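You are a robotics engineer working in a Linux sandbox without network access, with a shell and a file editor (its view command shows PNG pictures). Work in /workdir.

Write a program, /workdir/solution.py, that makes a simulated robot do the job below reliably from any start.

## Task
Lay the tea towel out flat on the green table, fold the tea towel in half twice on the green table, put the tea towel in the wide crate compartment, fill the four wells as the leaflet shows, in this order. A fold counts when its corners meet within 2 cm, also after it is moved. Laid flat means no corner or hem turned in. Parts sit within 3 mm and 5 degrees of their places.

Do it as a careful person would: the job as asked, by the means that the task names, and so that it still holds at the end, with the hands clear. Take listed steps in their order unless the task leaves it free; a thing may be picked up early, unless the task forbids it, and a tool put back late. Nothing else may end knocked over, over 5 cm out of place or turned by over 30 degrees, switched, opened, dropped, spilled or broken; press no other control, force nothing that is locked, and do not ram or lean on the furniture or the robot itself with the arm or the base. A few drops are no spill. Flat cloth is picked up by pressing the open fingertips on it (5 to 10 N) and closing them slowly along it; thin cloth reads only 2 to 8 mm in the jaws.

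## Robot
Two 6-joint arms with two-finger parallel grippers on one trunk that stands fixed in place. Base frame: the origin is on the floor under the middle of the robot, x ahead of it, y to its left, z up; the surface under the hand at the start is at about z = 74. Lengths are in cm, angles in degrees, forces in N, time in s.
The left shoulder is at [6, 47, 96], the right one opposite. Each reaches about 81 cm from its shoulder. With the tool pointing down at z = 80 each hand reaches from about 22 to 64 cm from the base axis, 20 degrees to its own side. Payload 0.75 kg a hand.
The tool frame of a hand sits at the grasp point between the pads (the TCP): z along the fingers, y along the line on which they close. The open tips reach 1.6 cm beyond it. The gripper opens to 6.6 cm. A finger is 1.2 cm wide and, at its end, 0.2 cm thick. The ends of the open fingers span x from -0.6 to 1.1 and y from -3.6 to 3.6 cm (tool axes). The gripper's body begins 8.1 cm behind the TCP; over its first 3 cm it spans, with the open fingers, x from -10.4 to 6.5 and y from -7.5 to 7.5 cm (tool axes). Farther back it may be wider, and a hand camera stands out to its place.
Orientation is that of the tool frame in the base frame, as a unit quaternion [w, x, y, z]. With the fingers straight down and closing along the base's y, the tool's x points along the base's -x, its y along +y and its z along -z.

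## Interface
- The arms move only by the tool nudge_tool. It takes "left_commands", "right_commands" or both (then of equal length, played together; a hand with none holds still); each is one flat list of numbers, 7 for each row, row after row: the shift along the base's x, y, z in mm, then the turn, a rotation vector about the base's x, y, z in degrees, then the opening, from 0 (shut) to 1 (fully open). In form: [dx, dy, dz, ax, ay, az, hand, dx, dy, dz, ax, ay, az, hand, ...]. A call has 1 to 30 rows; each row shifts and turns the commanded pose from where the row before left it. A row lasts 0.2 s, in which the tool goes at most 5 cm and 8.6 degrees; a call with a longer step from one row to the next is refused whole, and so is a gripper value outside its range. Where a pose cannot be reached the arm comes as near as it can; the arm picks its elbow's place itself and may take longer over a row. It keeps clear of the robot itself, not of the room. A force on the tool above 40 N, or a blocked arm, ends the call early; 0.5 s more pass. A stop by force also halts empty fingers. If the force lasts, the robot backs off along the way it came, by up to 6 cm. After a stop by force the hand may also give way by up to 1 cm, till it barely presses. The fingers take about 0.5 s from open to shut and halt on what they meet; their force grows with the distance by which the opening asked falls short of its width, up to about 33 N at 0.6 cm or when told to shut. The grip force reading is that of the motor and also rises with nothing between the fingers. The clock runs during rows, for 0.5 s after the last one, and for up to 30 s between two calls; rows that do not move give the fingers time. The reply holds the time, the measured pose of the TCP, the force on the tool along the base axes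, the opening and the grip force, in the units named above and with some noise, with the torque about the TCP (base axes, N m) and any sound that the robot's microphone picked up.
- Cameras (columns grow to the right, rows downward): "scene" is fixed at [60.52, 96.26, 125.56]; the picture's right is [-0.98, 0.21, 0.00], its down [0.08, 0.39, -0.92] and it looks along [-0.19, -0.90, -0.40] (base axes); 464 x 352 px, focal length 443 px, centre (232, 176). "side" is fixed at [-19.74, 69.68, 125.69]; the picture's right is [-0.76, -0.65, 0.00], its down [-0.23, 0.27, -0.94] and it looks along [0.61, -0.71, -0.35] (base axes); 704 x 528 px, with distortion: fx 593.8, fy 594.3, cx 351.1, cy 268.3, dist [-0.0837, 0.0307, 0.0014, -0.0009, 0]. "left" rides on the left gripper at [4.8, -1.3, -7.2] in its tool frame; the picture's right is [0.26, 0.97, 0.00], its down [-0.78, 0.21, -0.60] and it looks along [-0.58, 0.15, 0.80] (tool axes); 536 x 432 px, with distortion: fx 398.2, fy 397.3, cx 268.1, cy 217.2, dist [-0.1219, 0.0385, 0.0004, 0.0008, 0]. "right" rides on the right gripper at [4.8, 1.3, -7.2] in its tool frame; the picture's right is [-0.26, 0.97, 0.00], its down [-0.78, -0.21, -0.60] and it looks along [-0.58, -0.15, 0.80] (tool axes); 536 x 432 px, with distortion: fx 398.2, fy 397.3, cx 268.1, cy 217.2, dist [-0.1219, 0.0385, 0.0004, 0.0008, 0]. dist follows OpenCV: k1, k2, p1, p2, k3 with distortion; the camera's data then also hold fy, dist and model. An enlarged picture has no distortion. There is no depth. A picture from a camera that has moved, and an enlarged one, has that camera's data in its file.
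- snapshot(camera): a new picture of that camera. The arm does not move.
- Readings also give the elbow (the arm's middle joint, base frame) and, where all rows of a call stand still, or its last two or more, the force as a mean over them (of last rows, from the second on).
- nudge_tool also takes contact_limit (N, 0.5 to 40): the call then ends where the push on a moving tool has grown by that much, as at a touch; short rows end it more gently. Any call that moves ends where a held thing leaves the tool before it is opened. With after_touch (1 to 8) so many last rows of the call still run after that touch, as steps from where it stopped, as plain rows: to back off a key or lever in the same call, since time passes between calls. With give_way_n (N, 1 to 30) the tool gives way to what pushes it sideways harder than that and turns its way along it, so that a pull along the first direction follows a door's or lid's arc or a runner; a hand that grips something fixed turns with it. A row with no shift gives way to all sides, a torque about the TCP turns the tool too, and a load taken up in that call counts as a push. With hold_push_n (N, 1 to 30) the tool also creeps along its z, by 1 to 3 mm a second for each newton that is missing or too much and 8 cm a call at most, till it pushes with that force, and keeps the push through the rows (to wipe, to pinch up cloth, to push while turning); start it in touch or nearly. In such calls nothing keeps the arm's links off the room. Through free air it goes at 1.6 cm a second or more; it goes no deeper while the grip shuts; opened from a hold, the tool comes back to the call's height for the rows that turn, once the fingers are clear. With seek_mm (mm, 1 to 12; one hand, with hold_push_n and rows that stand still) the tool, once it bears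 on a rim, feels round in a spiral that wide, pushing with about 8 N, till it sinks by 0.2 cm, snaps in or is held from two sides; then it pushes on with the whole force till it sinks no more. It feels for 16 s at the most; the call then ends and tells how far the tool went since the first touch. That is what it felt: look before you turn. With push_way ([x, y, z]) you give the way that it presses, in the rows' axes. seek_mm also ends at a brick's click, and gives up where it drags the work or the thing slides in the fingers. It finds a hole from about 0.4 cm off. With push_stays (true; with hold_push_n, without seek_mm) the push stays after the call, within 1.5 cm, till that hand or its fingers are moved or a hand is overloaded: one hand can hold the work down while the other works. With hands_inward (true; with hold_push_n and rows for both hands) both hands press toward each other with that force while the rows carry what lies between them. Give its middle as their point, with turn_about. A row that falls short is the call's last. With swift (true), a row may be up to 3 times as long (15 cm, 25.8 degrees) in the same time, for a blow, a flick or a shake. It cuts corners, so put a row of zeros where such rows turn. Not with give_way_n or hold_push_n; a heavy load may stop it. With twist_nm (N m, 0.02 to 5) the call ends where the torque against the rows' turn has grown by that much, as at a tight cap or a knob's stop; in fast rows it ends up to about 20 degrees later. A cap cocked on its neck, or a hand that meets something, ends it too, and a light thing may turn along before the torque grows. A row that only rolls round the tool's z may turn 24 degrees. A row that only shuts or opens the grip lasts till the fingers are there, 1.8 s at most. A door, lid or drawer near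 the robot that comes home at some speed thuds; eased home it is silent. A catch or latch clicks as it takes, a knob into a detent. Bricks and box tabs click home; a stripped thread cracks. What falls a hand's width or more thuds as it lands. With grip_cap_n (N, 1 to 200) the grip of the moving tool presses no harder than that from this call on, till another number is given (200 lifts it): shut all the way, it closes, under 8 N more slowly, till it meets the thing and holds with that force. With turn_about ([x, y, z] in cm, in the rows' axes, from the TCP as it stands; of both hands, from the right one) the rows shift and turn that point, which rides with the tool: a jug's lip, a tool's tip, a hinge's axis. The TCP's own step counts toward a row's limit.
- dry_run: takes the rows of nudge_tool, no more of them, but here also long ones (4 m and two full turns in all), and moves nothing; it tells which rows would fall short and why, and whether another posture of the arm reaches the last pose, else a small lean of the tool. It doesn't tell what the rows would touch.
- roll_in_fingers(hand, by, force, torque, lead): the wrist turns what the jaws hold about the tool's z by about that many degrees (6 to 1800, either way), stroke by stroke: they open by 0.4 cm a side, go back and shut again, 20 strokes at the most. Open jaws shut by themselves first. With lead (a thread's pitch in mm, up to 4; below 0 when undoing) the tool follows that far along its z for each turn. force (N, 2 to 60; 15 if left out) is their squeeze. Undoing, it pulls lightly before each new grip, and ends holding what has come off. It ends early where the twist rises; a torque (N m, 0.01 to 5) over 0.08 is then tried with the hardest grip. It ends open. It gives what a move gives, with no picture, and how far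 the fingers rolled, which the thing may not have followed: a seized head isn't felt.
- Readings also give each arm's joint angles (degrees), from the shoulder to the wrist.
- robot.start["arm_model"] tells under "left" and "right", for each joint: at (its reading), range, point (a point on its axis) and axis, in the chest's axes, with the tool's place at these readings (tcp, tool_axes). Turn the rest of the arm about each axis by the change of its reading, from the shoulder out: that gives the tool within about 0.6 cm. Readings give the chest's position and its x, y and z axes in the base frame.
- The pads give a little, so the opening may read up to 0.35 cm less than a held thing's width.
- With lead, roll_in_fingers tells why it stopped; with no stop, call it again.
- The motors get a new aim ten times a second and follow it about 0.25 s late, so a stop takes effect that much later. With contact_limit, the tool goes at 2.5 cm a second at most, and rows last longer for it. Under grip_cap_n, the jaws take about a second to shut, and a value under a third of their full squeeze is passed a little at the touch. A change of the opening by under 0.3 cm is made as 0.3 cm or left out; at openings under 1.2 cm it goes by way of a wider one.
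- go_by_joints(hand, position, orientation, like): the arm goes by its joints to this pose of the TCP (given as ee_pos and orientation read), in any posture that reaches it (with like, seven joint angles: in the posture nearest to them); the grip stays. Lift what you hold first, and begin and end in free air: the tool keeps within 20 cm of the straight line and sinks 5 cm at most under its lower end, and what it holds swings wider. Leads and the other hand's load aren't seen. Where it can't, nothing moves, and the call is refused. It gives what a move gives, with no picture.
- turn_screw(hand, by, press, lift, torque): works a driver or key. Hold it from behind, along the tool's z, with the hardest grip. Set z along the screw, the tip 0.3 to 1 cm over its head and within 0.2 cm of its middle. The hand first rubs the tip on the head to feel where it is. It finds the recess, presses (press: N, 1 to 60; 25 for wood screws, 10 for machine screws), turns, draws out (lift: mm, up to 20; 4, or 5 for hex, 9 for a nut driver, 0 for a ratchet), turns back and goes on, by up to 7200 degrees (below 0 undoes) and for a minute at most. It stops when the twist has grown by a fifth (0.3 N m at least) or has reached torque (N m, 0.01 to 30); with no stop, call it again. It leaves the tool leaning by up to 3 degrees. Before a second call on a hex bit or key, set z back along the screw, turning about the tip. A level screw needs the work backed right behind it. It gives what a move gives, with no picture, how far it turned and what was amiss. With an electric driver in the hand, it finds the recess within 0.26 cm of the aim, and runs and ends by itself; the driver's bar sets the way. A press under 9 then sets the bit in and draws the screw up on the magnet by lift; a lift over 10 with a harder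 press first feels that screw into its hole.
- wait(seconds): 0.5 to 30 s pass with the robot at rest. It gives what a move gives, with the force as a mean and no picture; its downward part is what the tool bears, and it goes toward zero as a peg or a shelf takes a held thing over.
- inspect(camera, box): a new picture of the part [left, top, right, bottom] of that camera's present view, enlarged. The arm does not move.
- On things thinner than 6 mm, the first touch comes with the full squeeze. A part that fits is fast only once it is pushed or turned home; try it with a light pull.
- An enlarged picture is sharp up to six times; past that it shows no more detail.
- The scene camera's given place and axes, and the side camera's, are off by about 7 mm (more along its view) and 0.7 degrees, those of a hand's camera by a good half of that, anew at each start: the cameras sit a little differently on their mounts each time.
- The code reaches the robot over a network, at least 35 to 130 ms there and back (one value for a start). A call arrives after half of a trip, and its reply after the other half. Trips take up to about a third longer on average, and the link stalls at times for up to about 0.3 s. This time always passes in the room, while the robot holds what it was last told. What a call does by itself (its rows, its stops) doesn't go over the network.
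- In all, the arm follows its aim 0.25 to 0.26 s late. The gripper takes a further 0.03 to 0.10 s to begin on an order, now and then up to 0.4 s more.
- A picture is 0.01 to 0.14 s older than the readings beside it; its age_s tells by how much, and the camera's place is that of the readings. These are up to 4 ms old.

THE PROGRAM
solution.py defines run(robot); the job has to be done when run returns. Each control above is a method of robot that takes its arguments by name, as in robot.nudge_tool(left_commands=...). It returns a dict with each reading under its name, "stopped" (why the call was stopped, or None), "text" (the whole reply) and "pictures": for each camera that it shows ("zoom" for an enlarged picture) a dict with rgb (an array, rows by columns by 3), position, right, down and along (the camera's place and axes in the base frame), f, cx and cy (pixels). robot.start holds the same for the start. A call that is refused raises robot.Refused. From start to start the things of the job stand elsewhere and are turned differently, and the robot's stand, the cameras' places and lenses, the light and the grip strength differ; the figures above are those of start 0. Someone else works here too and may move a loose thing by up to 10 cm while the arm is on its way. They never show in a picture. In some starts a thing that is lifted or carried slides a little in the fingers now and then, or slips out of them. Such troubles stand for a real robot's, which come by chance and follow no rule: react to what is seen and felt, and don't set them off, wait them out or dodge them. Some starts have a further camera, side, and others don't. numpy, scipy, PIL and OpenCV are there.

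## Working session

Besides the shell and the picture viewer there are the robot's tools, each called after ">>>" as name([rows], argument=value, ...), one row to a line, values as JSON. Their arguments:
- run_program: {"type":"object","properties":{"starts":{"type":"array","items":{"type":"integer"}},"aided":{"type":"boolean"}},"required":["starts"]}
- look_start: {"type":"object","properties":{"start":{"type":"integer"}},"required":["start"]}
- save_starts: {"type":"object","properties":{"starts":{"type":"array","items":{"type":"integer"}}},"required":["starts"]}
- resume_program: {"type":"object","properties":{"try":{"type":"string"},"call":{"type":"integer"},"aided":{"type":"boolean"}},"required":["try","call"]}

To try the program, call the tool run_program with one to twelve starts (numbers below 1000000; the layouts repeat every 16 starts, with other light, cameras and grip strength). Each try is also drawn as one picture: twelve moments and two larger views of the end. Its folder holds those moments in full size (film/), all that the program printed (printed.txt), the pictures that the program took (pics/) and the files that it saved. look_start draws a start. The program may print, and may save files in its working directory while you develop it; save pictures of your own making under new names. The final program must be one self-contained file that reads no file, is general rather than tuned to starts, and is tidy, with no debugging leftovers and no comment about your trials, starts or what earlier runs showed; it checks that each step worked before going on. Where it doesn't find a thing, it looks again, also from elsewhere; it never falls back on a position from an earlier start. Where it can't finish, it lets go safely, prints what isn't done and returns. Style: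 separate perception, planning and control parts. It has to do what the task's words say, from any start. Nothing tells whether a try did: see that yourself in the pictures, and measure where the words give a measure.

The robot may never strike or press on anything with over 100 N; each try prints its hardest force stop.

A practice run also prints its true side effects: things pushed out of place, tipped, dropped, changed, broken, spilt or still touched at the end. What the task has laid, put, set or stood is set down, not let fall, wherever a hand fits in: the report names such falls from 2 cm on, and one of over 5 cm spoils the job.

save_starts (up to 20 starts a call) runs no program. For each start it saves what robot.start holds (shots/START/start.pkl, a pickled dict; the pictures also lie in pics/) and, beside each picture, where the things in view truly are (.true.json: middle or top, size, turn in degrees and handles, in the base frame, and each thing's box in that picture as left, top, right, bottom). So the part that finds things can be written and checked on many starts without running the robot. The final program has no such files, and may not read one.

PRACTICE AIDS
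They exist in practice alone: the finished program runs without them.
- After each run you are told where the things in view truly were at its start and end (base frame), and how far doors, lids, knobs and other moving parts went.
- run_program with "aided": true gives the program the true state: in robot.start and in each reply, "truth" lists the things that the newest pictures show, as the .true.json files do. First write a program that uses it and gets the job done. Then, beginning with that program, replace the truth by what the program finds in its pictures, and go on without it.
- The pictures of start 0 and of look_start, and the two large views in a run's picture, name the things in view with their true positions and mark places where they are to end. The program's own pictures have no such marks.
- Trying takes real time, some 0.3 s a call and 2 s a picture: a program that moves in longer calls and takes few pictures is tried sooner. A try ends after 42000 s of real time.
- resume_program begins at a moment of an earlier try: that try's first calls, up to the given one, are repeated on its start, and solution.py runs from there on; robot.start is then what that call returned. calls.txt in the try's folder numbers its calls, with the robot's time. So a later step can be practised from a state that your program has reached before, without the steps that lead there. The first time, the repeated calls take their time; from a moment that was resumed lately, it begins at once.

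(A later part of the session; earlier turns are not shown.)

```bash
cd /workdir; cat src/b_view.py src/d_towel.py
```

```text
# ======================================================================================
# Perception: pictures and self-calibration
# ======================================================================================

# Ranges of log(red / green), log(blue / green) and brightness, all taken against the table's own.
COLOURS = {
    "table": (-0.15, 0.085, -0.11, 0.11, 0.45, 9), "cloth": (0.085, 2.0, -0.03, 0.6, 0.55, 9),
    "red": (0.48, 2.0, 0.08, 0.6, 0.2, 9), "wood": (0.2, 0.7, -0.5, -0.03, 0.2, 9),
    "gold": (0.15, 0.62, -2.0, -0.44, 0.2, 9), "lilac": (0.17, 0.42, 0.31, 0.7, 0.5, 9),
    "blue": (-0.8, 0.0, 0.3, 1.2, 0.2, 9), "amber": (0.36, 1.5, -0.6, -0.08, 0.12, 0.72),
}


def disc(radius):
    return cv2.getStructuringElement(cv2.MORPH_ELLIPSE, (2 * radius + 1, 2 * radius + 1))


def grown(mask, radius):
    return cv2.dilate(mask.astype(np.uint8), disc(radius)) > 0


def shrunk(mask, radius):
    return cv2.erode(mask.astype(np.uint8), disc(radius)) > 0


class View:
    """A hand camera's picture; its place follows the arm's latest calibration."""

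    def __init__(self, picture, arm, q, opening):
        self.arm, self.q, self.opening = arm, q, opening
        self.rgb = np.ascontiguousarray(picture["rgb"], np.uint8)
        self.size = np.array(self.rgb.shape[1::-1])
        self.focal = np.array([picture["f"], picture.get("fy", picture["f"])])
        self.centre = np.array([picture["cx"], picture["cy"]])
        self.dist = np.array(picture.get("dist", np.zeros(5)), float)
        tool = arm.forward(q)
        axes = Rotation.from_matrix(np.array([picture[k] for k in ("right", "down", "along")]).T).as_matrix()
        self.mount = Pose(tool.R.T @ (picture["position"] - tool.p), tool.R.T @ axes)
        self.cached = (None, None)
        self.masks = {}

    def camera_with(self, errors):
        tool = self.arm.forward(self.q + self.arm.offset(self.q, errors))
        return Pose(tool.p + tool.R @ (self.mount.p + errors[9:12]), tool.R @ turn_matrix(errors[6:9]) @ self.mount.R)

    @property
    def camera(self):
        if self.cached[0] is not self.arm.errors:
            self.cached = (self.arm.errors, self.camera_with(self.arm.errors))
        return self.cached[1]

    def project(self, points, camera=None):
        """Pixels of points; those far outside the view land far outside the picture."""
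        camera = camera or self.camera
        local = (points - camera.p) @ camera.R
        xy = np.clip(local[..., :2] / np.maximum(local[..., 2:], 1e-3), -3, 3)
        x, y = xy[..., 0], xy[..., 1]
        k1, k2, p1, p2, _ = self.dist
        r2 = x * x + y * y
        radial = 1 + k1 * r2 + k2 * r2 * r2
        bent = np.stack([x * radial + 2 * p1 * x * y + p2 * (r2 + 2 * x * x),
                         y * radial + 2 * p2 * x * y + p1 * (r2 + 2 * y * y)], -1)
        return bent * self.focal + self.centre

    def local_rays(self, uv):
        K = np.array([[self.focal[0], 0, self.centre[0]], [0, self.focal[1], self.centre[1]], [0, 0, 1]])
        xy = cv2.undistortPoints(np.asarray(uv, float).reshape(-1, 1, 2), K, self.dist).reshape(-1, 2)
        return unit(at_height(xy, 1.0))

    def inside(self, uv, border=2):
        return ((uv >= border) & (uv <= self.size - 1 - border)).all(-1)

    @cached_property
    def smooth(self):
        return cv2.GaussianBlur(self.rgb.astype(np.float32), (0, 0), 0.8)

    @cached_property
    def fingers(self):
        """The pixels that the hand's own fingers hide."""
        dark = shrunk(self.smooth.max(2) < 70, 2)
        labels = cv2.connectedComponents(dark.astype(np.uint8))[1]
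        keep = [k for k in np.unique(np.r_[labels[-1], labels[150:, 0], labels[150:, -1]]) if k]
        return grown(np.isin(labels, keep), 7)

    @cached_property
    def tint(self):
        """Each pixel's hue and brightness against the table's."""
        rgb = self.smooth + 4
        hue = np.log(rgb[..., [0, 2]] / rgb[..., 1:2])
        green = (hue[..., 0] < -0.11) & (hue[..., 1] < -0.08) & (rgb[..., 1] > 70) & (rgb[..., 1] < 250)
        if green.mean() < 0.02:
            return np.dstack([hue + [0.19, 0.23], rgb.max(2) / 170])
        return np.dstack([hue - np.median(hue[green], axis=0), rgb.max(2) / np.median(rgb[green, 1])])

    def mask(self, colour):
        """The pixels of that colour."""
        if colour not in self.masks:
            low, high = np.reshape(COLOURS[colour], (3, 2)).T
            found = ((self.tint > low) & (self.tint < high)).all(2)
            if colour == "lilac":
                found &= self.smooth[..., 2] > self.smooth[..., 1] + 12
            self.masks[colour] = cv2.medianBlur(found.astype(np.uint8), 3) > 0
        return self.masks[colour]

    def share(self, colour, uv, others=()):
        """How much of that colour there is at a grid of pixels, apart from what is on other things."""
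        mask = self.mask(colour)
        if others:
            mask = mask & ~grown(np.any([solid.silhouette(pose, self) for solid, pose in others], axis=0), 5)
        return cv2.remap(mask.astype(np.float32), uv.astype(np.float32), None, cv2.INTER_LINEAR)

    @cached_property
    def rim(self):
        """Where the bare table ends in the picture, as points on the plane at distance 1."""
        table = self.mask("table")
        uv = np.argwhere(table & ~shrunk(table, 1) & ~self.fingers)[:, ::-1]
        rays = self.local_rays(uv) if len(uv) else np.zeros((0, 3))
        return rays[:, :2] / rays[:, 2:]

    @cached_property
    def features(self):
        """Lines of sight, descriptors and weights of the picture's keypoints."""
        sift = cv2.SIFT_create(900, contrastThreshold=0.012, enable_precise_upscale=True)
        points, descriptors = sift.detectAndCompute(cv2.cvtColor(self.rgb, cv2.COLOR_RGB2GRAY),
                                                    (~self.fingers).astype(np.uint8))
        if len(points) < 2:
            return None
        return (self.local_rays([k.pt for k in points]), np.sqrt(descriptors / descriptors.sum(1, keepdims=True)),
                1 / np.hypot(1, np.array([k.size for k in points]) / 6))


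class Matches:
    """Keypoints seen in two pictures each: their lines of sight have to meet."""

    def __init__(self, views):
        self.views = [v for v in views if v.features]
        rows = []
        for (a, first), (b, second) in itertools.combinations(enumerate(self.views), 2):
            likeness = first.features[1] @ second.features[1].T
            best = likeness.argmax(1)
            gaps = np.sqrt(np.maximum(2 - 2 * np.partition(likeness, -2, axis=1)[:, -2:], 1e-9))
            i = np.flatnonzero((likeness.argmax(0)[best] == np.arange(len(best))) & (gaps[:, 1] < 0.75 * gaps[:, 0]))
            if len(i) >= 8:
                weight = np.minimum(first.features[2][i], second.features[2][best[i]]) * min(1.0, (60 / len(i)) ** 0.5)
                rows.append(np.c_[np.tile([a, b], (len(i), 1)), first.features[0][i], second.features[0][best[i]], weight])
        table = np.vstack(rows) if rows else np.zeros((0, 9))
        self.first, self.second = table[:, :2].T.astype(int)
        self.rays, self.weight = (table[:, 2:5], table[:, 5:8]), table[:, 8]

    def misses(self, cameras):
        """By how many pixels each pair of lines of sight misses."""
        p, R = (np.array(part) for part in zip(*(cameras[v] for v in self.views)))
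        a = np.einsum("nij,nj->ni", R[self.first], self.rays[0])
        b = np.einsum("nij,nj->ni", R[self.second], self.rays[1])
        base = p[self.second] - p[self.first]
        spread = np.sqrt((np.cross(a, base) ** 2).sum(1) + (np.cross(b, base) ** 2).sum(1) + 1e-9)
        return (np.cross(a, b) * base).sum(1) / spread * 400


def robust_step(residuals, x, scale, spread, mean=0.0):
    """One Gauss-Newton step on residuals(x) -> (misses, weights), with a prior on x."""
    r, weight = residuals(x)
    J = np.array([(residuals(x + 1e-3 * e)[0] - r) / 1e-3 for e in np.eye(len(x))]).T
    W = (weight / scale / (1 + (r / scale) ** 2)) ** 2
    information = J.T @ (J * W[:, None]) + np.diag(1 / spread ** 2)
    return x - np.linalg.solve(information, J.T @ (W * r) + (x - mean) / spread ** 2), information


def calibrate_by_features(arms, matches):
    """Set the arms' errors so that the matches fit; returns the share that does."""
    def residuals(x):
        errors = dict(zip(HANDS, np.split(x, 2)))
        return matches.misses({v: v.camera_with(errors[v.arm.hand]) for v in matches.views}), matches.weight / 2

    x = np.concatenate([arms[h].errors for h in HANDS])
    for scale in np.repeat([20, 8, 3, 1.2, 0.6], 3):
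        x = robust_step(residuals, x, scale, np.tile(Arm.ERROR_SPREAD, 2))[0]
    for hand, errors in zip(HANDS, np.split(x, 2)):
        arms[hand].errors = errors
    return np.mean(abs(residuals(x)[0]) < 1.2)


# ======================================================================================
# Perception: the towel
# ======================================================================================

TOWEL_LENGTH, TOWEL_WIDTH = 45.2, 31.2
# A corner's place and the directions of its two hems; where they are told apart, a is the long one.
Corner = namedtuple("Corner", "p a b")
# A hem's corners by the hand that takes them, its length, whether it is a long one, and the sign
# of x on the side where the cloth lies once the hem is turned across the robot.
Hem = namedtuple("Hem", "corners length long side")


def square_corner(p, a, inside):
    return Corner(p, a, across(a) * np.sign(across(a) @ inside))


def other_way(corner):
    return Corner(corner.p, corner.b, corner.a)


class Quad:
    """Four corners: near right, far right, far left and near left."""

    def __init__(self, corners):
        self.corners = np.array(corners)
        self.centre = self.corners.mean(0)
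        self.ends = {"right": self.corners[:2].mean(0), "left": self.corners[2:].mean(0)}
        self.leftward = unit(self.ends["left"] - self.ends["right"])
        self.away = -across(self.leftward)
        sides = norm(np.roll(self.corners, -1, 0) - self.corners)
        self.widths, self.lengths = sides[::2], sides[1::2]

    def misfit(self, length, width):
        return max(abs(self.lengths - length).max(), abs(self.widths - width).max())


class Towel:
    """The outline of the cloth on the table, counter-clockwise in even steps."""

    STEP = 0.25

    def __init__(self, views, low, high, blocks, leftward):
        self.leftward = leftward
        top = TopView(views, low, high, 0.15)
        red = top.count("red") > 0
        cloth = (top.count("cloth") > 0) & ~top.bare & top.outside(blocks, 0.3)
        cloth = ndimage.binary_fill_holes(shrunk(grown(top.patch(cloth, red), 3), 3))
        self.area, self.centre = cloth.sum() * top.cell ** 2, top.xy[cloth].mean(0)
        if (red & cloth).sum() * top.cell ** 2 < 6:
            raise Failure("the towel is not in sight")
        cells = max(cv2.findContours(cloth.astype(np.uint8), cv2.RETR_EXTERNAL, cv2.CHAIN_APPROX_NONE)[0], key=len)
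        ring = ndimage.gaussian_filter1d(top.xy[cells[:, 0, 1], cells[:, 0, 0]], 1.5, axis=0, mode="wrap")
        way = np.r_[0, np.cumsum(norm(np.diff(ring, axis=0)))]
        self.points = np.array([np.interp(np.arange(0, way[-1], self.STEP), way, part) for part in ring.T]).T
        self.outward = -across(unit(self.ahead(0.75) - self.ahead(-0.75)))
        self.seen = top.at(top.bare, self.points + self.outward * 0.7)
        self.cut = (np.minimum(self.points - low, high - self.points) < 1.2).any(1)
        self.striped = np.array([top.at(red, self.points - self.outward * depth) for depth in (0.8, 1.3, 1.8, 2.3)])

    def ahead(self, way):
        return np.roll(self.points, -round(way / self.STEP), axis=0)

    def unseen(self):
        """The middle of the longest stretch of the outline that no view shows, or None."""
        labels, count = ndimage.label(~self.seen & ~self.cut)
        longest = max((self.points[labels == k + 1] for k in range(count)), key=len, default=[])
        return longest.mean(0) if len(longest) * self.STEP > 3 else None

    def edge(self, p, way, inward, reach):
        """The straight edge that runs from near p along that way: a point on it, and its direction."""
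        for band in (3.0, 1.0):
            local = (self.points - p) @ np.array([way, inward]).T
            on = self.seen & (local[:, 0] > 1) & (local[:, 0] < reach) & (abs(local[:, 1]) < band)
            on &= self.outward @ inward < -0.8
            if on.sum() * self.STEP > 2.5:
                fit = cv2.fitLine(self.points[on].astype(np.float32), cv2.DIST_L1, 0, 0.01, 0.01).ravel().astype(float)
                way = fit[:2] * np.sign(fit[:2] @ way)
                p, inward = fit[2:] + way * ((p - fit[2:]) @ way), square_corner(p, way, inward).b
        return p, way

    def corner_near(self, guess, reach=11.0):
        """Where the edges meet that run roughly like a guessed corner's."""
        (p, a), (q, b) = self.edge(guess.p, guess.a, guess.b, reach), self.edge(guess.p, guess.b, guess.a, reach)
        if abs(a @ b) > 0.7:
            return guess
        return Corner(p + a * ((q - p) @ across(b)) / (a @ across(b)), a, b)

    def outermost(self, angle):
        """The corner that sticks out farthest along a heading."""
        p = self.points[self.seen][np.argmax(self.points[self.seen] @ along(angle))]
        corner = self.corner_near(Corner(p, along(angle + 135), along(angle - 135)))
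        return corner if norm(corner.p - p) < 1.5 else corner._replace(p=p)

    @cached_property
    def quad(self):
        box = cv2.boxPoints(cv2.minAreaRect(self.points.astype(np.float32))).astype(float)
        box = np.array(sorted(box, key=lambda p: heading(p - box.mean(0))))
        box = max((np.roll(box, k, 0) for k in range(4)), key=lambda b: unit(b[3] - b[0]) @ self.leftward)
        return Quad([self.corner_near(Corner(p, unit(box[(i + 1) % 4] - p), unit(box[i - 1] - p))).p
                     for i, p in enumerate(box)])

    def raggedness(self):
        """How far the outline strays from its four sides, or falls short of their corners."""
        ring = self.quad.corners.astype(np.float32)
        strays = max(abs(cv2.pointPolygonTest(ring, tuple(p), True)) for p in self.points[self.seen])
        return max(strays, norm(self.points[:, None] - ring).min(0).max())

    def measures(self, length, width, tolerance):
        """Whether the cloth lies as a rectangle of that size."""
        return self.quad.misfit(length, width) < tolerance and self.raggedness() < tolerance

    def corner_at(self, i, way):
        """The corner at a point of the outline, to be held by the hem that runs that way round."""
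        a, b = (unit(self.ahead(side * 4.0)[i] - self.points[i]) for side in (way, -way))
        return Corner(self.points[i], *(along(heading(a + b) - 45 * side) for side in (way, -way)))

    def hems(self):
        """Stretches between two corners that look like a whole hem, each with its likeness.

        The stripes end on the short hems and run alongside the long ones.
        """
        before, after = unit(self.points - self.ahead(-2.5)), unit(self.ahead(2.5) - self.points)
        bend = np.degrees(np.arctan2((across(before) * after).sum(1), (before * after).sum(1))) * self.seen
        tips = np.flatnonzero((bend == ndimage.maximum_filter1d(bend, 17, mode="wrap")) & (bend > 35))
        bordered = self.striped.any(0)
        for i, j in itertools.permutations(tips, 2):
            stretch = np.arange(i - 16, j + 16 + len(bend) * (j < i)) % len(bend)
            length, middle, beyond = (len(stretch) - 32) * self.STEP, stretch[28:-28], np.r_[stretch[:12], stretch[-12:]]
            if not 20 < length < 50:
                continue
            long = length > 37.5
            likeness = (min(bend[i], 90) + min(bend[j], 90) - max(0, abs(bend[middle]).max() - 30) / 2) / 45
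            likeness -= abs(length - (TOWEL_LENGTH if long else TOWEL_WIDTH)) / 3
            if long:
                likeness += 8 * bordered[middle].mean() * (norm(self.points[i] - self.points[j]) / length) ** 2
            else:
                labels, count = ndimage.label(self.striped[0, middle])
                stripe_ends = sum(0.4 < (labels == k + 1).sum() * self.STEP < 2.4 for k in range(count))
                likeness += min(stripe_ends, 4) * 0.75 + 3 * bordered[beyond].mean()
            first, second = self.corner_at(i, 1), self.corner_at(j, -1)
            if long and first.p[1] > second.p[1]:
                yield likeness, Hem({"left": first, "right": second}, length, long, 1)
            elif long:
                yield likeness, Hem({"left": second, "right": first}, length, long, -1)
            elif unit(second.p - first.p)[1] > 0.15:
                yield likeness, Hem({"left": other_way(second), "right": other_way(first)}, length, long, 1)
```

```bash
cd /workdir; cat src/c_things.py
```

```text
# ======================================================================================
# Perception: table, crate, leaflet and items
# ======================================================================================

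class TopView:
    """A grid on a level plane, and what the views show at each of its cells."""

    def __init__(self, views, low, high, cell, z=TABLE_Z + 0.1):
        self.low, self.cell = np.asarray(low, float), cell
        self.xy = np.dstack(np.meshgrid(*(np.arange(a, b, cell) for a, b in zip(low, high)), indexing="ij"))
        self.points = at_height(self.xy, z)
        self.pixels = {view: view.project(self.points) for view in views}

    def count(self, colour, others=()):
        """In how many of the views each cell has that colour."""
        return sum(np.round(view.share(colour, uv, others)) for view, uv in self.pixels.items())

    @cached_property
    def bare(self):
        return self.count("table") > 0

    def at(self, mask, xy):
        return ndimage.map_coordinates(mask.astype(np.uint8), ((xy - self.low) / self.cell).T, order=0, mode="nearest") > 0

    def best(self, scores):
        return self.xy[np.unravel_index(scores.argmax(), scores.shape)]

    def outside(self, blocks, margin):
        return np.all([block.distance(self.points) > margin for block in blocks], axis=0)

    def patch(self, mask, weight=1.0):
        """The connected part of a mask that weighs most, without its whiskers."""
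        radius = max(1, round(0.3 / self.cell))
        labels, count = ndimage.label(grown(shrunk(mask, radius), radius + 1) & mask)
        if count == 0:
            raise Failure("a thing is not in sight")
        return labels == 1 + np.argmax(ndimage.sum(mask * weight, labels, range(1, count + 1)))


def box_points(x, y, z):
    return np.array(list(itertools.product((-x / 2, x / 2), (-y / 2, y / 2), (-z / 2, z / 2))))


def ring_points(*rings):
    return np.array([[*along(angle) * radius, z] for radius, z in rings for angle in range(0, 360, 15)])


class Solid:
    """A thing of known shape, made of convex parts, that is placed by its outline against the table."""

    def __init__(self, *parts):
        self.parts, self.points = parts, np.vstack(parts)

    def resting(self, xy, yaw, tilt=np.eye(3)):
        return Pose(at_height(xy, TABLE_Z - (self.points @ tilt[2]).min()), rot(2, yaw) @ tilt)

    def misses(self, pose, view, rim):
        """How many pixels the rim points lie outside the outline."""
        gaps = []
        for part in self.parts:
            local = (pose.p + part @ pose.R.T - view.camera.p) @ view.camera.R
            hull = cv2.convexHull((local[:, :2] / np.maximum(local[:, 2:], 1.0)).astype(np.float32))[:, 0].astype(float)
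            normals = -across(unit(np.roll(hull, -1, 0) - hull))
            gaps.append((rim @ normals.T - (hull * normals).sum(1)).max(1))
        return np.min(gaps, axis=0) * view.focal[0] - 0.8

    def fit(self, views, pose, play=2.0):
        """Shift a pose by up to about play, and turn it about the vertical, to fit the views."""
        def moved(x):
            return Pose(pose.p + [x[0], x[1], 0], rot(2, x[2] * 10) @ pose.R)

        def residuals(x):
            return np.concatenate([self.misses(moved(x), view, rim) for view, rim in rims.items()]), 0.3

        x = np.zeros(3)
        for reach in (play, play / 2, play / 4, 0.25, 0.15):
            bands = {view: max(3.0, reach * view.focal[0] / norm(pose.p - view.camera.p)) for view in views}
            rims = {view: view.rim[abs(self.misses(moved(x), view, view.rim)) < band][::2] for view, band in bands.items()}
            for _ in range(2):
                x = robust_step(residuals, x, np.mean(list(bands.values())) / 3, np.array([play, play, 4.0]))[0]
        return moved(x)

    def silhouette(self, pose, view):
        mask = np.zeros(view.rgb.shape[:2], np.uint8)
        for part in self.parts:
            uv = view.project(pose.p + part @ pose.R.T)
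            cv2.fillConvexPoly(mask, cv2.convexHull(np.round(uv).astype(np.int32)), 1)
        return mask > 0

    def agreement(self, views, pose):
        """The share of the visible outline that has table outside it, less that with table inside."""
        outer, inner = [], []
        for view in views:
            mask, table = self.silhouette(pose, view), view.mask("table")
            play = max(2, round(0.2 * view.focal[0] / norm(pose.p - view.camera.p)))
            outer.append(table[grown(mask, play + 2) & ~grown(mask, play) & ~view.fingers])
            inner.append(table[shrunk(mask, play) & ~shrunk(mask, play + 2) & ~view.fingers])
        outer, inner = np.concatenate(outer), np.concatenate(inner)
        return outer.sum() / (len(outer) + 20) - 2 * inner.sum() / (len(inner) + 1)


class Item(Solid):
    """A thing for a well: its colour, its well in the crate's axes, and where below its top it is held."""

    def __init__(self, name, colour, well, hold, *parts):
        super().__init__(*parts)
        self.name, self.colour, self.well, self.hold = name, colour, np.array(well), hold
        self.size = np.ptp(self.points, axis=0)
        self.round = len(self.points) > 8

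    def coloured(self, views, pose):
        """How many pixels within the outline have the item's colour, per view."""
        return np.array([view.mask(self.colour)[self.silhouette(pose, view)].sum() for view in views])

    def contour(self, view, pose):
        """Points of the body that lie on its outline, and the outline's outward directions in the picture."""
        rows = []
        for part in self.parts:
            uv = view.project(pose.p + part @ pose.R.T)
            ring = cv2.convexHull(uv.astype(np.float32), returnPoints=False)[:, 0]
            for i, j in zip(ring, np.roll(ring, -1)):
                count = int(norm(uv[j] - uv[i]) / 5) + 1
                rows += [[*(part[i] + (part[j] - part[i]) * (k + 0.5) / count), *-across(unit(uv[j] - uv[i]))] for k in range(count)]
        return np.hsplit(np.array(rows), [3])

    def fit_held(self, view, pose, tool):
        """The pose in the fingers of the camera's own hand that puts the outline on the picture's edges."""
        (points, normals), pivot = self.contour(view, pose), tip_of(tool)
        colours = np.dstack([view.tint[..., :2], np.log(view.tint[..., 2] + 0.05) / 2]).astype(np.float32)

        def moved(x):
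            turn = turn_matrix(tool.R[:, 1] * x[3])
            return Pose(pivot + turn @ (pose.p - pivot) + tool.R @ x[:3], turn @ pose.R)

        best, spread = np.zeros(4), np.array([0.6, 0.2, 0.7, 7.0])
        steps = np.array(list(itertools.product(*(np.linspace(-1, 1, count) for count in (7, 3, 5, 5)))))
        for share, gap in ((1, 4), (0.45, 2.5), (0.2, 1.5), (0.1, 1)):
            options = best + steps * spread * share
            uv = view.project(np.array([p + points @ R.T for p, R in map(moved, options)]))
            outer, inner = (cv2.remap(colours, (uv + normals * way).astype(np.float32), None, cv2.INTER_LINEAR,
                                      borderMode=cv2.BORDER_REPLICATE) for way in (gap, -gap))
            best = options[np.argmax(np.tanh(norm(outer - inner) / 0.3).mean(1) - 0.02 * norm(options / spread) ** 2)]
        return moved(best)

    def top_first(self, views, pose):
        """The pose, turned end for end if the gold lid is seen at its foot."""
        if self.colour != "gold":
            return pose
        lid = Solid(self.points[self.points[:, 2] > 0], self.points[self.points[:, 2] > 0] * [1, 1, 0.5])
        poses = pose, Pose(pose.p, pose.R @ rot(0, 180))
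        return max(poses, key=lambda p: sum(view.mask("gold")[lid.silhouette(p, view)].sum() for view in views))

    def guess(self, views, xy, tilt, yaws):
        """The resting pose near a place that covers most of the item's colour and least of the table."""
        shifts = at_height(list(itertools.product(np.arange(-4, 4.1, 0.4), repeat=2)), 0.0)
        points = np.vstack([self.points[::1 + 2 * self.round] * share for share in (0.85, 0.6, 0.3)])
        options = []
        for pose in (self.resting(xy, yaw, tilt) for yaw in yaws):
            placed = pose.p + points @ pose.R.T + shifts[:, None]
            scores = sum(view.share(self.colour, uv) - 3 * view.share("table", uv)
                         for view in views for uv in [view.project(placed)]).sum(1)
            scores = ndimage.uniform_filter(scores.reshape(21, 21), 2).ravel()
            options.append((scores.max(), Pose(pose.p + shifts[scores.argmax()], pose.R)))
        return [pose for _, pose in sorted(options, key=lambda option: -option[0])[:3]]

    def identify(self, views, xy):
        """The best pose near a place, standing or else lying, and its agreement with the views."""
        half_turn = range(0, 180, 20)
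        postures = [(np.eye(3), [0] if self.round else half_turn),
                    (rot(0, 90), range(0, 360, 20) if len(self.parts) > 1 else half_turn)]
        postures += [] if self.round else [(rot(1, 90), half_turn)]
        best = (-math.inf, None)
        for tilt, yaws in postures:
            for pose in self.guess(views, xy, tilt, yaws) if best[0] < 0.85 else []:
                pose = self.fit(views, pose, 1.0)
                best = max(best, (self.agreement(views, pose) - 0.05 * (tilt[2, 2] < 1), pose), key=lambda b: b[0])
        return best

    def find(self, views, others, near, radius):
        """The item's pose within a radius of a place, or None if no pose agrees enough with the views."""
        tops = [TopView(views, np.subtract(near[:2], radius), np.add(near[:2], radius), 0.5, TABLE_Z + z)
                for z in (0.8, 3.0, 5.2)]
        votes = sum(top.count(self.colour, others) * ~top.bare for top in tops)
        votes = ndimage.gaussian_filter(votes, 2) * (ndimage.uniform_filter(tops[0].bare.astype(float), 25) > 0.2)
        for _ in range(4):
            xy = tops[0].best(votes)
            counts = self.coloured(views, self.resting(xy, 0))
            best = [views[i] for i in np.argsort(-counts)[:4] if counts[i] > 20]
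            score, pose = self.identify(best, xy) if best and votes.max() > 0.1 else (0, None)
            if score > 0.45:
                return self.top_first(best, pose)
            votes[norm(tops[0].xy - xy) < 5] = 0
        return None


# In the order of the leaflet's steps.
ITEMS = [
    Item("candle tin", "gold", (9.6, -10.55), 1.9, ring_points((2.69, -2.8), (2.75, 2.8))),
    Item("wax melt bar", "lilac", (2.55, -10.55), 2.6, box_points(5.0, 1.8, 7.5)),
    Item("matchbox", "blue", (-3.5, -10.55), 1.8, box_points(3.6, 1.5, 5.6)),
    Item("oil bottle", "amber", (-9.75, -10.55), 3.9, ring_points((1.6, -3.8), (1.6, 1.0), (0.9, 1.9)),
         ring_points((1.0, 1.8), (1.0, 3.8))),
]
CRATE_SIZE = np.array([28.0, 28.8, 3.6])
CRATE_FLOOR_Z, WELL_DEPTH, CHAMFER = TABLE_Z + 0.5, 2.25, 0.15
COMPARTMENT, COMPARTMENT_SIZE = np.array([0.0, 3.5]), np.array([26.6, 20.4])
CRATE = Solid(box_points(*CRATE_SIZE))
LEAFLET_SIZE = np.array([19.3, 42.0, 27.6])
LEAFLET = Solid(np.array([(x, y, z) for x, z in ((-9.65, -13.8), (9.65, -13.8), (0.0, 13.8)) for y in (-21, 21)]))


def find_left_edge(top):
    """The y at which the table ends on the left."""
    table = grown(shrunk(top.bare, 2), 2)
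    rows = table[(top.xy[:, 0, 0] > 22) & (top.xy[:, 0, 0] < 60) & table.any(1)]
    if len(rows) == 0:
        raise Failure("the table's edge is not in sight")
    return float(np.percentile(top.xy[0, -1, 1] - rows[:, ::-1].argmax(1) * top.cell, 65))


def find_near_edge(top):
    """The x at which the table begins."""
    table = top.patch(top.bare)
    return float(np.percentile(top.xy[0, 0, 0] + table[:, table.any(0)].argmax(0) * top.cell, 30))


def find_crate(views, top):
    """The crate's pose; its wells lie along the side to the right."""
    wood = ndimage.uniform_filter(((top.count("wood") > 1) & ~top.bare).astype(float), CRATE_SIZE[:2] // top.cell)
    return refit_crate(views, CRATE.resting(top.best(wood), 0), 3.0)


def refit_crate(views, pose, play):
    views = [view for view in views if view.mask("wood").mean() > 0.08]
    if views:
        pose = CRATE.fit(views, pose, play)
        if CRATE.agreement(views, pose) > 0.3:
            return pose
    raise Failure("the crate is not in sight")


def well_rim(item):
    """Points on the inner rim of an item's well in the crate's axes, and their outward directions."""
    half = item.size[1::-1] / 2 + 0.04
    if item.round:
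        outward = np.array([along(angle) for angle in range(0, 360, 12)])
        points = outward * half
    else:
        outward = np.repeat([along(angle) for angle in range(0, 360, 90)], 8, axis=0)
        points = (outward + across(outward) * np.tile(np.linspace(-0.75, 0.75, 8), 4)[:, None]) * half
    return np.c_[at_height(points + item.well, CRATE_SIZE[2] / 2 - CHAMFER), at_height(outward, 0.0)]


def align_wells(view, crate, items):
    """Fit the crate to the rims of these items' empty wells; also gives the share of the rims that fits."""
    points, outward = np.hsplit(np.vstack([well_rim(item) for item in items]), 2)
    shade, pivot = np.log(view.smooth.sum(2) + 20), points.mean(0)

    def moved(x):
        R = rot(2, x[3]) @ crate.R
        return Pose(crate.p + x[:3] + (crate.R - R) @ pivot, R)

    def pixels(x, local):
        pose = moved(x)
        return view.project(pose.p + local @ pose.R.T).astype(np.float32)

    def residuals(x):
        return ((pixels(x, points) - found) * normals).sum(1), clear / 3

    x = np.zeros(4)
    for reach in (0.6, 0.3, 0.15):
        uv = pixels(x, points[:, None] + outward[:, None] * np.linspace(-reach, reach, 31)[:, None])
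        profile = cv2.remap(shade, uv, None, cv2.INTER_LINEAR)
        rise = profile[:, 4:] - profile[:, :-4]
        hidden = cv2.remap(view.fingers.astype(np.uint8), uv, None, cv2.INTER_NEAREST).any(1)
        clear = view.inside(uv).all(1) & ~hidden & (rise.max(1) > 0.1 * reach)
        found, normals = uv[np.arange(len(uv)), rise.argmax(1) + 2], unit(uv[:, -1] - uv[:, 0])
        for _ in range(3):
            x = robust_step(residuals, x, 6 * reach, np.array([0.6, 0.6, 0.3, 1.0]))[0]
    return moved(x), np.mean(clear & (abs(residuals(x)[0]) < 1.5))


def shows_seated(view, item, pose):
    """Whether the item's colour shows on what would stand out of its well, and hardly anywhere else."""
    points = pose.p + item.points @ pose.R.T
    above = at_height(points, np.maximum(points[:, 2], TABLE_Z + CRATE_SIZE[2]))
    outline = Solid(above).silhouette(Pose(np.zeros(3), np.eye(3)), view)
    colour = view.mask(item.colour)
    return colour[outline].mean() > 0.1 and colour[grown(outline, 40) & ~grown(outline, 10)].sum() < 0.3 * colour[outline].sum()


def towel_in_crate(views, crate):
    """The area of cloth within the crate's wide compartment, and that on its walls."""
    centre = (crate.p + crate.R @ at_height(COMPARTMENT, 0.0))[:2]
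    areas = []
    for z, inner, outer in ((CRATE_FLOOR_Z + 1.0, -99, 0.0), (TABLE_Z + CRATE_SIZE[2], 0.1, 0.7)):
        top = TopView(views, centre - 17, centre + 17, 0.2, z)
        beyond = (abs((top.xy - centre) @ crate.R[:2, :2]) - COMPARTMENT_SIZE / 2).max(-1)
        cloth = (top.count("cloth") > 0) & (top.count("wood") == 0) & ~top.bare
        areas.append((cloth & (beyond > inner) & (beyond < outer)).sum() * top.cell ** 2)
    return areas


def find_leaflet(views, top, crate):
    """The pose of the leaflet's stand, which is behind the crate."""
    x, y = top.xy[..., 0], top.xy[..., 1]
    paper = ~top.bare & (top.count("cloth") > 0) & (x > crate.p[0] + 14.5) & (x < crate.p[0] + 36) & (y < crate.p[1] + 40)
    cells = top.xy[top.patch(paper & (y > crate.p[1] - 27))]
    guess = np.percentile(cells[:, 0], 5) + LEAFLET_SIZE[0] / 2, np.percentile(cells[:, 1], 98) - LEAFLET_SIZE[1] / 2
    return LEAFLET.fit(views, LEAFLET.resting(guess, 0), 5.0)
```

```bash
cd /workdir/dev; ls; cat devkit.py log1.py v26.py last.py; cat build.sh; cat ed.py; wc -l world.py
```

```text
a1.py
a2.py
a3.py
a4.py
a5.py
an1.py
an2.py
build.sh
c0.py
c1.py
c2.py
c3.py
c4.py
c5.py
c6.py
c7.py
c8.py
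cals.py
cals2.py
cc.py
ch1.py
ch2.py
ch3.py
chain.py
cl.py
cl2.py
cl3.py
cl4.py
cl5.py
cl6.py
cl7.py
cl8.py
core.py
crop.py
d2.pkl
devkit.py
e1.py
e10.py
e11.py
e12.py
e13.py
e14.py
e15.py
e16.py
e17.py
e2.py
e3.py
e4.py
e5.py
e6.py
e7.py
e8.py
e9.py
ed.py
f_plan_old.py
fake.py
g2.py
g_rig_old.py
gaps.py
h1.py
h9.pkl
heaps.pkl
i1.py
i2.py
i3.py
i4.py
i5.py
i6.py
i6b.py
i7.py
j1.py
j2.py
j3.py
k1.py
k2.py
k3.py
k4.py
k5.py
last.py
last.sh
lib0.py
log1.py
m1.py
m10.py
m2.py
m3.py
m4.py
m5.py
m6.py
m7.py
m8.py
m9.py
mkcal.py
mkheap.py
model.py
n1.py
n2.py
n3.py
ov.py
p1.py
p2.py
p3.py
p4.py
p5.py
p6.py
p7.py
q1.py
res.py
sh.py
show.py
slips.py
src020
src024
src025
src026
st.py
t0.py
t1.py
t10.py
t2.py
t3.py
t4.py
t5.py
t6.py
t7.py
t8.py
t9.py
tags.py
tools.py
v20.py
v24.py
v25.py
v26.py
wall.sh
wlog.py
world.py
x1.py
x2.py


# ---- development only
import pickle, time, os, sys, traceback
np.set_printoptions(precision=2, suppress=True, linewidth=200)
T0 = time.time(); np.set_printoptions(legacy='1.25')
class Tap:
    def __init__(s, robot):
        s.robot = robot; s.start = robot.start; s.Refused = robot.Refused; s.log = [('start', {}, robot.start)]
        s.truth = {t['name']: t for t in robot.start.get('truth', [])}; s.out = open('dev.txt', 'w'); s.t = robot.start.get('t', 0); s.n = 0
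    def say(s, *a):
        print('[%d %.0fs %.0fr]' % (s.n, s.t, time.time() - T0), *a, file=s.out, flush=True)
    def __getattr__(s, name):
        def call(**kw):
            r = getattr(s.robot, name)(**kw); s.n += 1
            s.log.append((name, kw, r)); s.t = r.get('t', s.t)
            for t in r.get('truth', []): s.truth[t['name']] = t
            odd = [(k + ': ' + str(r[k]))[:130] for k in r if not k.startswith(('left_', 'right_', 'chest', 'left joints', 'right joints', 'stops so', 'stopped in')) and k not in ('t', 'text', 'pictures', 'truth', 'taken', 'head pan, tilt') and r[k] is not None]
            if odd and name != 'inspect': s.say('NOTE', name, odd)
            return r
        return call
    def save(s):
        pickle.dump(s.log, open('log.pkl', 'wb'))
def report(g, tag=''):
    for h in HANDS:
        a, b = g.pose(h), g.target(h)
        g.robot.say(tag, h[0], a.p, 'err', a.p - b.p, turn_vector(a.R @ b.R.T).round(1), 'F', g.force(h), 'op', g.opening(h), g.reading[h + '_finger_force'])
def practice(robot):
    tap = Tap(robot)
    try:
        main(tap)
    except BaseException:
        print(traceback.format_exc()[-250:]); tap.say(traceback.format_exc())
    tap.save()


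# ---- logging for practice
job = run
def number(): return int(os.getcwd().split('start')[-1].split('_')[0])
TAP = None
NAMES = dict(zip(ITEMS, ('candle tin', 'wax melt bar', 'blue matchbox', 'small oil bottle')))
def say(*a): TAP.say(*a)
def fresh():
    TAP.snapshot(camera='scene'); return TAP.truth
def tw(tag, side=False):
    if side and 'side' in TAP.start['pictures']: TAP.snapshot(camera='side')
    T = fresh().get('tea towel')
    if T: say(tag, 'open', T['lies_open'], 'top', T['top_z'], T['own_corners'])
def ti(item, tag, pose=None):
    T = TAP.truth.get(NAMES[item])
    if T: say(tag, item.name, T['centre'], 'yaw', T['yaw'], 'tilt', T['tilt'], '' if pose is None else 'est err %s dyaw %.0f up %.0f' % (pose.p - T['centre'], wrap(heading(pose.R[:, 0]) - T['yaw'], 180), pose.R[2, 2]))
def hook(cls, name, before=None, after=None):
    f = getattr(cls, name)
    def g(self, *a, **k):
        if before: before(self, *a)
        r = f(self, *a, **k)
        if after: after(self, r, *a)
        return r
    setattr(cls, name, g)
def fhook(name, after):
    f = globals()[name]
    def g(*a, **k):
        r = f(*a, **k); after(r, *a); return r
    globals()[name] = g
def fail(self, *a):
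    Exception.__init__(self, *a); say('FAILURE', *a, [f.name for f in traceback.extract_stack()[-8:-1] if f.name != 'g'])
Failure.__init__ = fail
def rep(g, hands, tag):
    for h in hands:
        a, b = g.pose(h), g.target(h); say(tag, h[0], 'tip', tip_of(a), 'err', tip_of(a) - tip_of(b), 'op', g.opening(h), 'F', g.force(h))
def surveyed(s, r):
    pickle.dump({h: a.errors for h, a in s.rig.arms.items()}, open('cal.pkl', 'wb'))
    say('crate', s.crate.p, heading(s.crate.R[:, 0]), 'leaflet', s.leaflet.p, 'edges', s.layout.near_edge, s.layout.left_edge)
    for it in ITEMS: ti(it, 'found', s.places[it]) if s.places[it] else say('NOT FOUND', it.name)
hook(Scene, 'survey', after=surveyed)
hook(Scene, 'find_item', after=lambda s, r, it, *a: (fresh(), ti(it, 'refound', s.places[it])))
def seen(s, t, *a):
    say('seen', t.quad.corners.round(1).tolist(), 'L', t.quad.lengths, 'W', t.quad.widths, 'rag %.1f area %.0f' % (t.raggedness(), t.area)); tw('is', True)
hook(Scene, 'see_towel', after=seen)
for cls, names in ((TowelWork, ('flatten', 'fold_lengthwise', 'fold_across', 'pack')), (ItemWork, ('clear_table', 'fill_well'))):
    for n in names: hook(cls, n, lambda s, *a, n=n: say('STAGE', n, *[getattr(x, 'name', 'again') for x in a]), lambda s, r, *a, n=n: say('DONE', n, *[getattr(x, 'name', 'again') for x in a]))
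hook(TowelWork, 'choose_hem', after=lambda s, r, t: say('hem', [r[0].corners[h].p for h in HANDS], r[0].length, 'pull', r[1]))
hook(Rig, 'pinch', lambda g, P, *a: say('pinch', [(h[0], k.spot, round(k.yaw), k.pitch) for h, k in P.items()]), lambda g, r, P, *a: (rep(g, P, 'pinched'), [g.look(h) for h in P], tw('pinched')))
hook(Rig, 'let_go', lambda g, P, *a: (rep(g, P, 'held'), tw('held')))
hook(Rig, 'unpinch', lambda g, P, *a: (rep(g, P, 'held'), tw('held')), lambda g, r, P, *a: ([g.look(h) for h in P], tw('opened')))
hook(Rig, 'iron', lambda g, P, *a: tw('unironed') if len(P) == 1 else 0, lambda g, r, P, *a: ([g.look(h) for h in P], tw('ironed')))
hook(Rig, 'press', after=lambda g, r, P, *a: (say('level', r), rep(g, P, 'pressed')))
hook(TowelWork, 'trail', after=lambda s, r, *a: tw('trailed', True))
hook(TowelWork, 'take_overhang', after=lambda s, r, *a: (say('depth', r), rep(s.rig, ['left'], 'drawn'), tw('drawn', True)))
hook(TowelWork, 'pack', after=lambda s, r: tw('packed', True))
fhook('towel_in_crate', lambda r, *a: (say('in crate', r), tw('crate', True)))
fhook('align_wells', lambda r, v, c, i: say('wells', r[0].p, heading(r[0].R[:, 0]), 'share %.2f' % r[1]))
fhook('shows_seated', lambda r, v, it, p: (fresh(), say('seated?', r), ti(it, 'final')))
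hook(ItemWork, 'pick', after=lambda s, r, h, it, grip: (ti(it, 'picked', r), rep(s.rig, [h], 'grip')))
hook(ItemWork, 'insert', after=lambda s, r, h, *a: (rep(s.rig, [h], 'down'), s.rig.look(h)))
def toolfor(s, r, h, it, grip, goal):
    say('held shift', relative(r, moved_by(goal, grip.tool)).p, turn_vector(relative(r, moved_by(goal, grip.tool)).R).round(1))
hook(ItemWork, 'tool_for', after=toolfor)
hook(ItemWork, 'bring', after=lambda s, r, h, grip, poses, speed, **k: rep(s.rig, [h], 'sunk') if speed == 4 else 0)
def settled(g, r, hands, tol=0, *a):
    if tol == 0.07:
        g.look('right'); rep(g, hands, 'over well'); it = g.item; fresh(); ti(it, 'hover')
hook(Rig, 'settle', after=settled)
hook(ItemWork, 'transfer', lambda s, h, it, *a: setattr(s.rig, 'item', it), lambda s, r, h, it, g, goal, *a: ti(it, 'put %s' % r, goal) if fresh() else 0)
def go_on(name):
    f = getattr(TowelWork, name)
    def g(self):
        if getattr(self, 'broken', False): return
        try: f(self)
        except Failure:
            self.broken = True; say('TOWEL GIVEN UP in', name); self.rig.set_down_cloth()
    setattr(TowelWork, name, g)
def main(robot):
    global TAP
    TAP = robot; variant(number()); job(robot)
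def mism():
    C = np.array(fresh()['tea towel']['own_corners']); return max(norm(C[0] - C[1]), norm(C[3] - C[2]))
def variant(n):
    global HELPER_CREST, SCOOP_DEPTH, SCOOP_STEP
    HELPER_CREST = ((2.3, 3.4), (2.3, 5.5))[n % 2]; SCOOP_DEPTH = (5.6, 5.0)[n // 2 % 2]; SCOOP_STEP = (0.4, 0.7)[n // 4 % 2]
    say('variant helper', HELPER_CREST, 'scoop', SCOOP_DEPTH, SCOOP_STEP)
    f = TowelWork.choose_hem; state = dict(n=0, fold=False)
    def limited(s, t):
        state['n'] += 1
        if state['n'] > 7: raise KeyboardInterrupt
        return f(s, t)
    TowelWork.choose_hem = limited
    hook(Rig, 'carry', after=lambda g, r, P, st, *a: (rep(g, P, 'hung'), tw('hung', True)) if a == (12,) and len(st) > 5 else 0)
    hook(Rig, 'press', after=lambda g, r, P, *a: [g.look(h) for h in P] if state['fold'] else 0)
    fold = TowelWork.fold_lengthwise
    def cycles(s):
        global CREASE_WIDTH, CREASE_INSET
        for k in range(5):
            j = n + k; CREASE_WIDTH = (3.4, 4.2, 5.2)[j % 3]; CREASE_INSET = (1.4, 2.6)[j % 2]; far = (j // 2) % 2
            s.LAY = ((2, 15.5), (7, 13), (11, 10.3), (19, 2.6), (20.5, 1.2)) if not far else ((2, 15.5), (7, 13), (11, 10.3), (19, 2.6), (21, 1.4), (24, 1.2))
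            say('CYCLE', k, 'width', CREASE_WIDTH, 'inset', CREASE_INSET, 'far', far); state['fold'] = True
            try: fold(s)
            except Failure: s.rig.set_down_cloth()
            state['fold'] = False; m = mism(); say('MISMATCH', m)
            if k >= 2 and m < 1.3 or k >= 3 and m < 2 or k == 4: return
            try: s.unfold(s.scene.towel.quad)
            except Failure: s.rig.set_down_cloth(); s.flatten()
    TowelWork.fold_lengthwise = cycles
    hook(TowelWork, 'unfold', lambda s, q: say('UNFOLD'))
    ItemWork.fill_well = lambda *a: None
run = practice
run = practice
#!/bin/bash
# usage: build.sh [extra files]; concatenates the parts into solution.py
cd /workdir; cat src/[a-y]_*.py > dev/core.py; cat dev/core.py "$@" > solution.py; python3 -m py_compile solution.py
def sub(f,a,b,end=None):
    s=open('/workdir/src/'+f).read()
    assert s.count(a)==1,(f,a,s.count(a))
    i=s.index(a); j=s.index(end,i) if end else i+len(a)
    open('/workdir/src/'+f,'w').write(s[:i]+b+s[j:])
138 world.py
```

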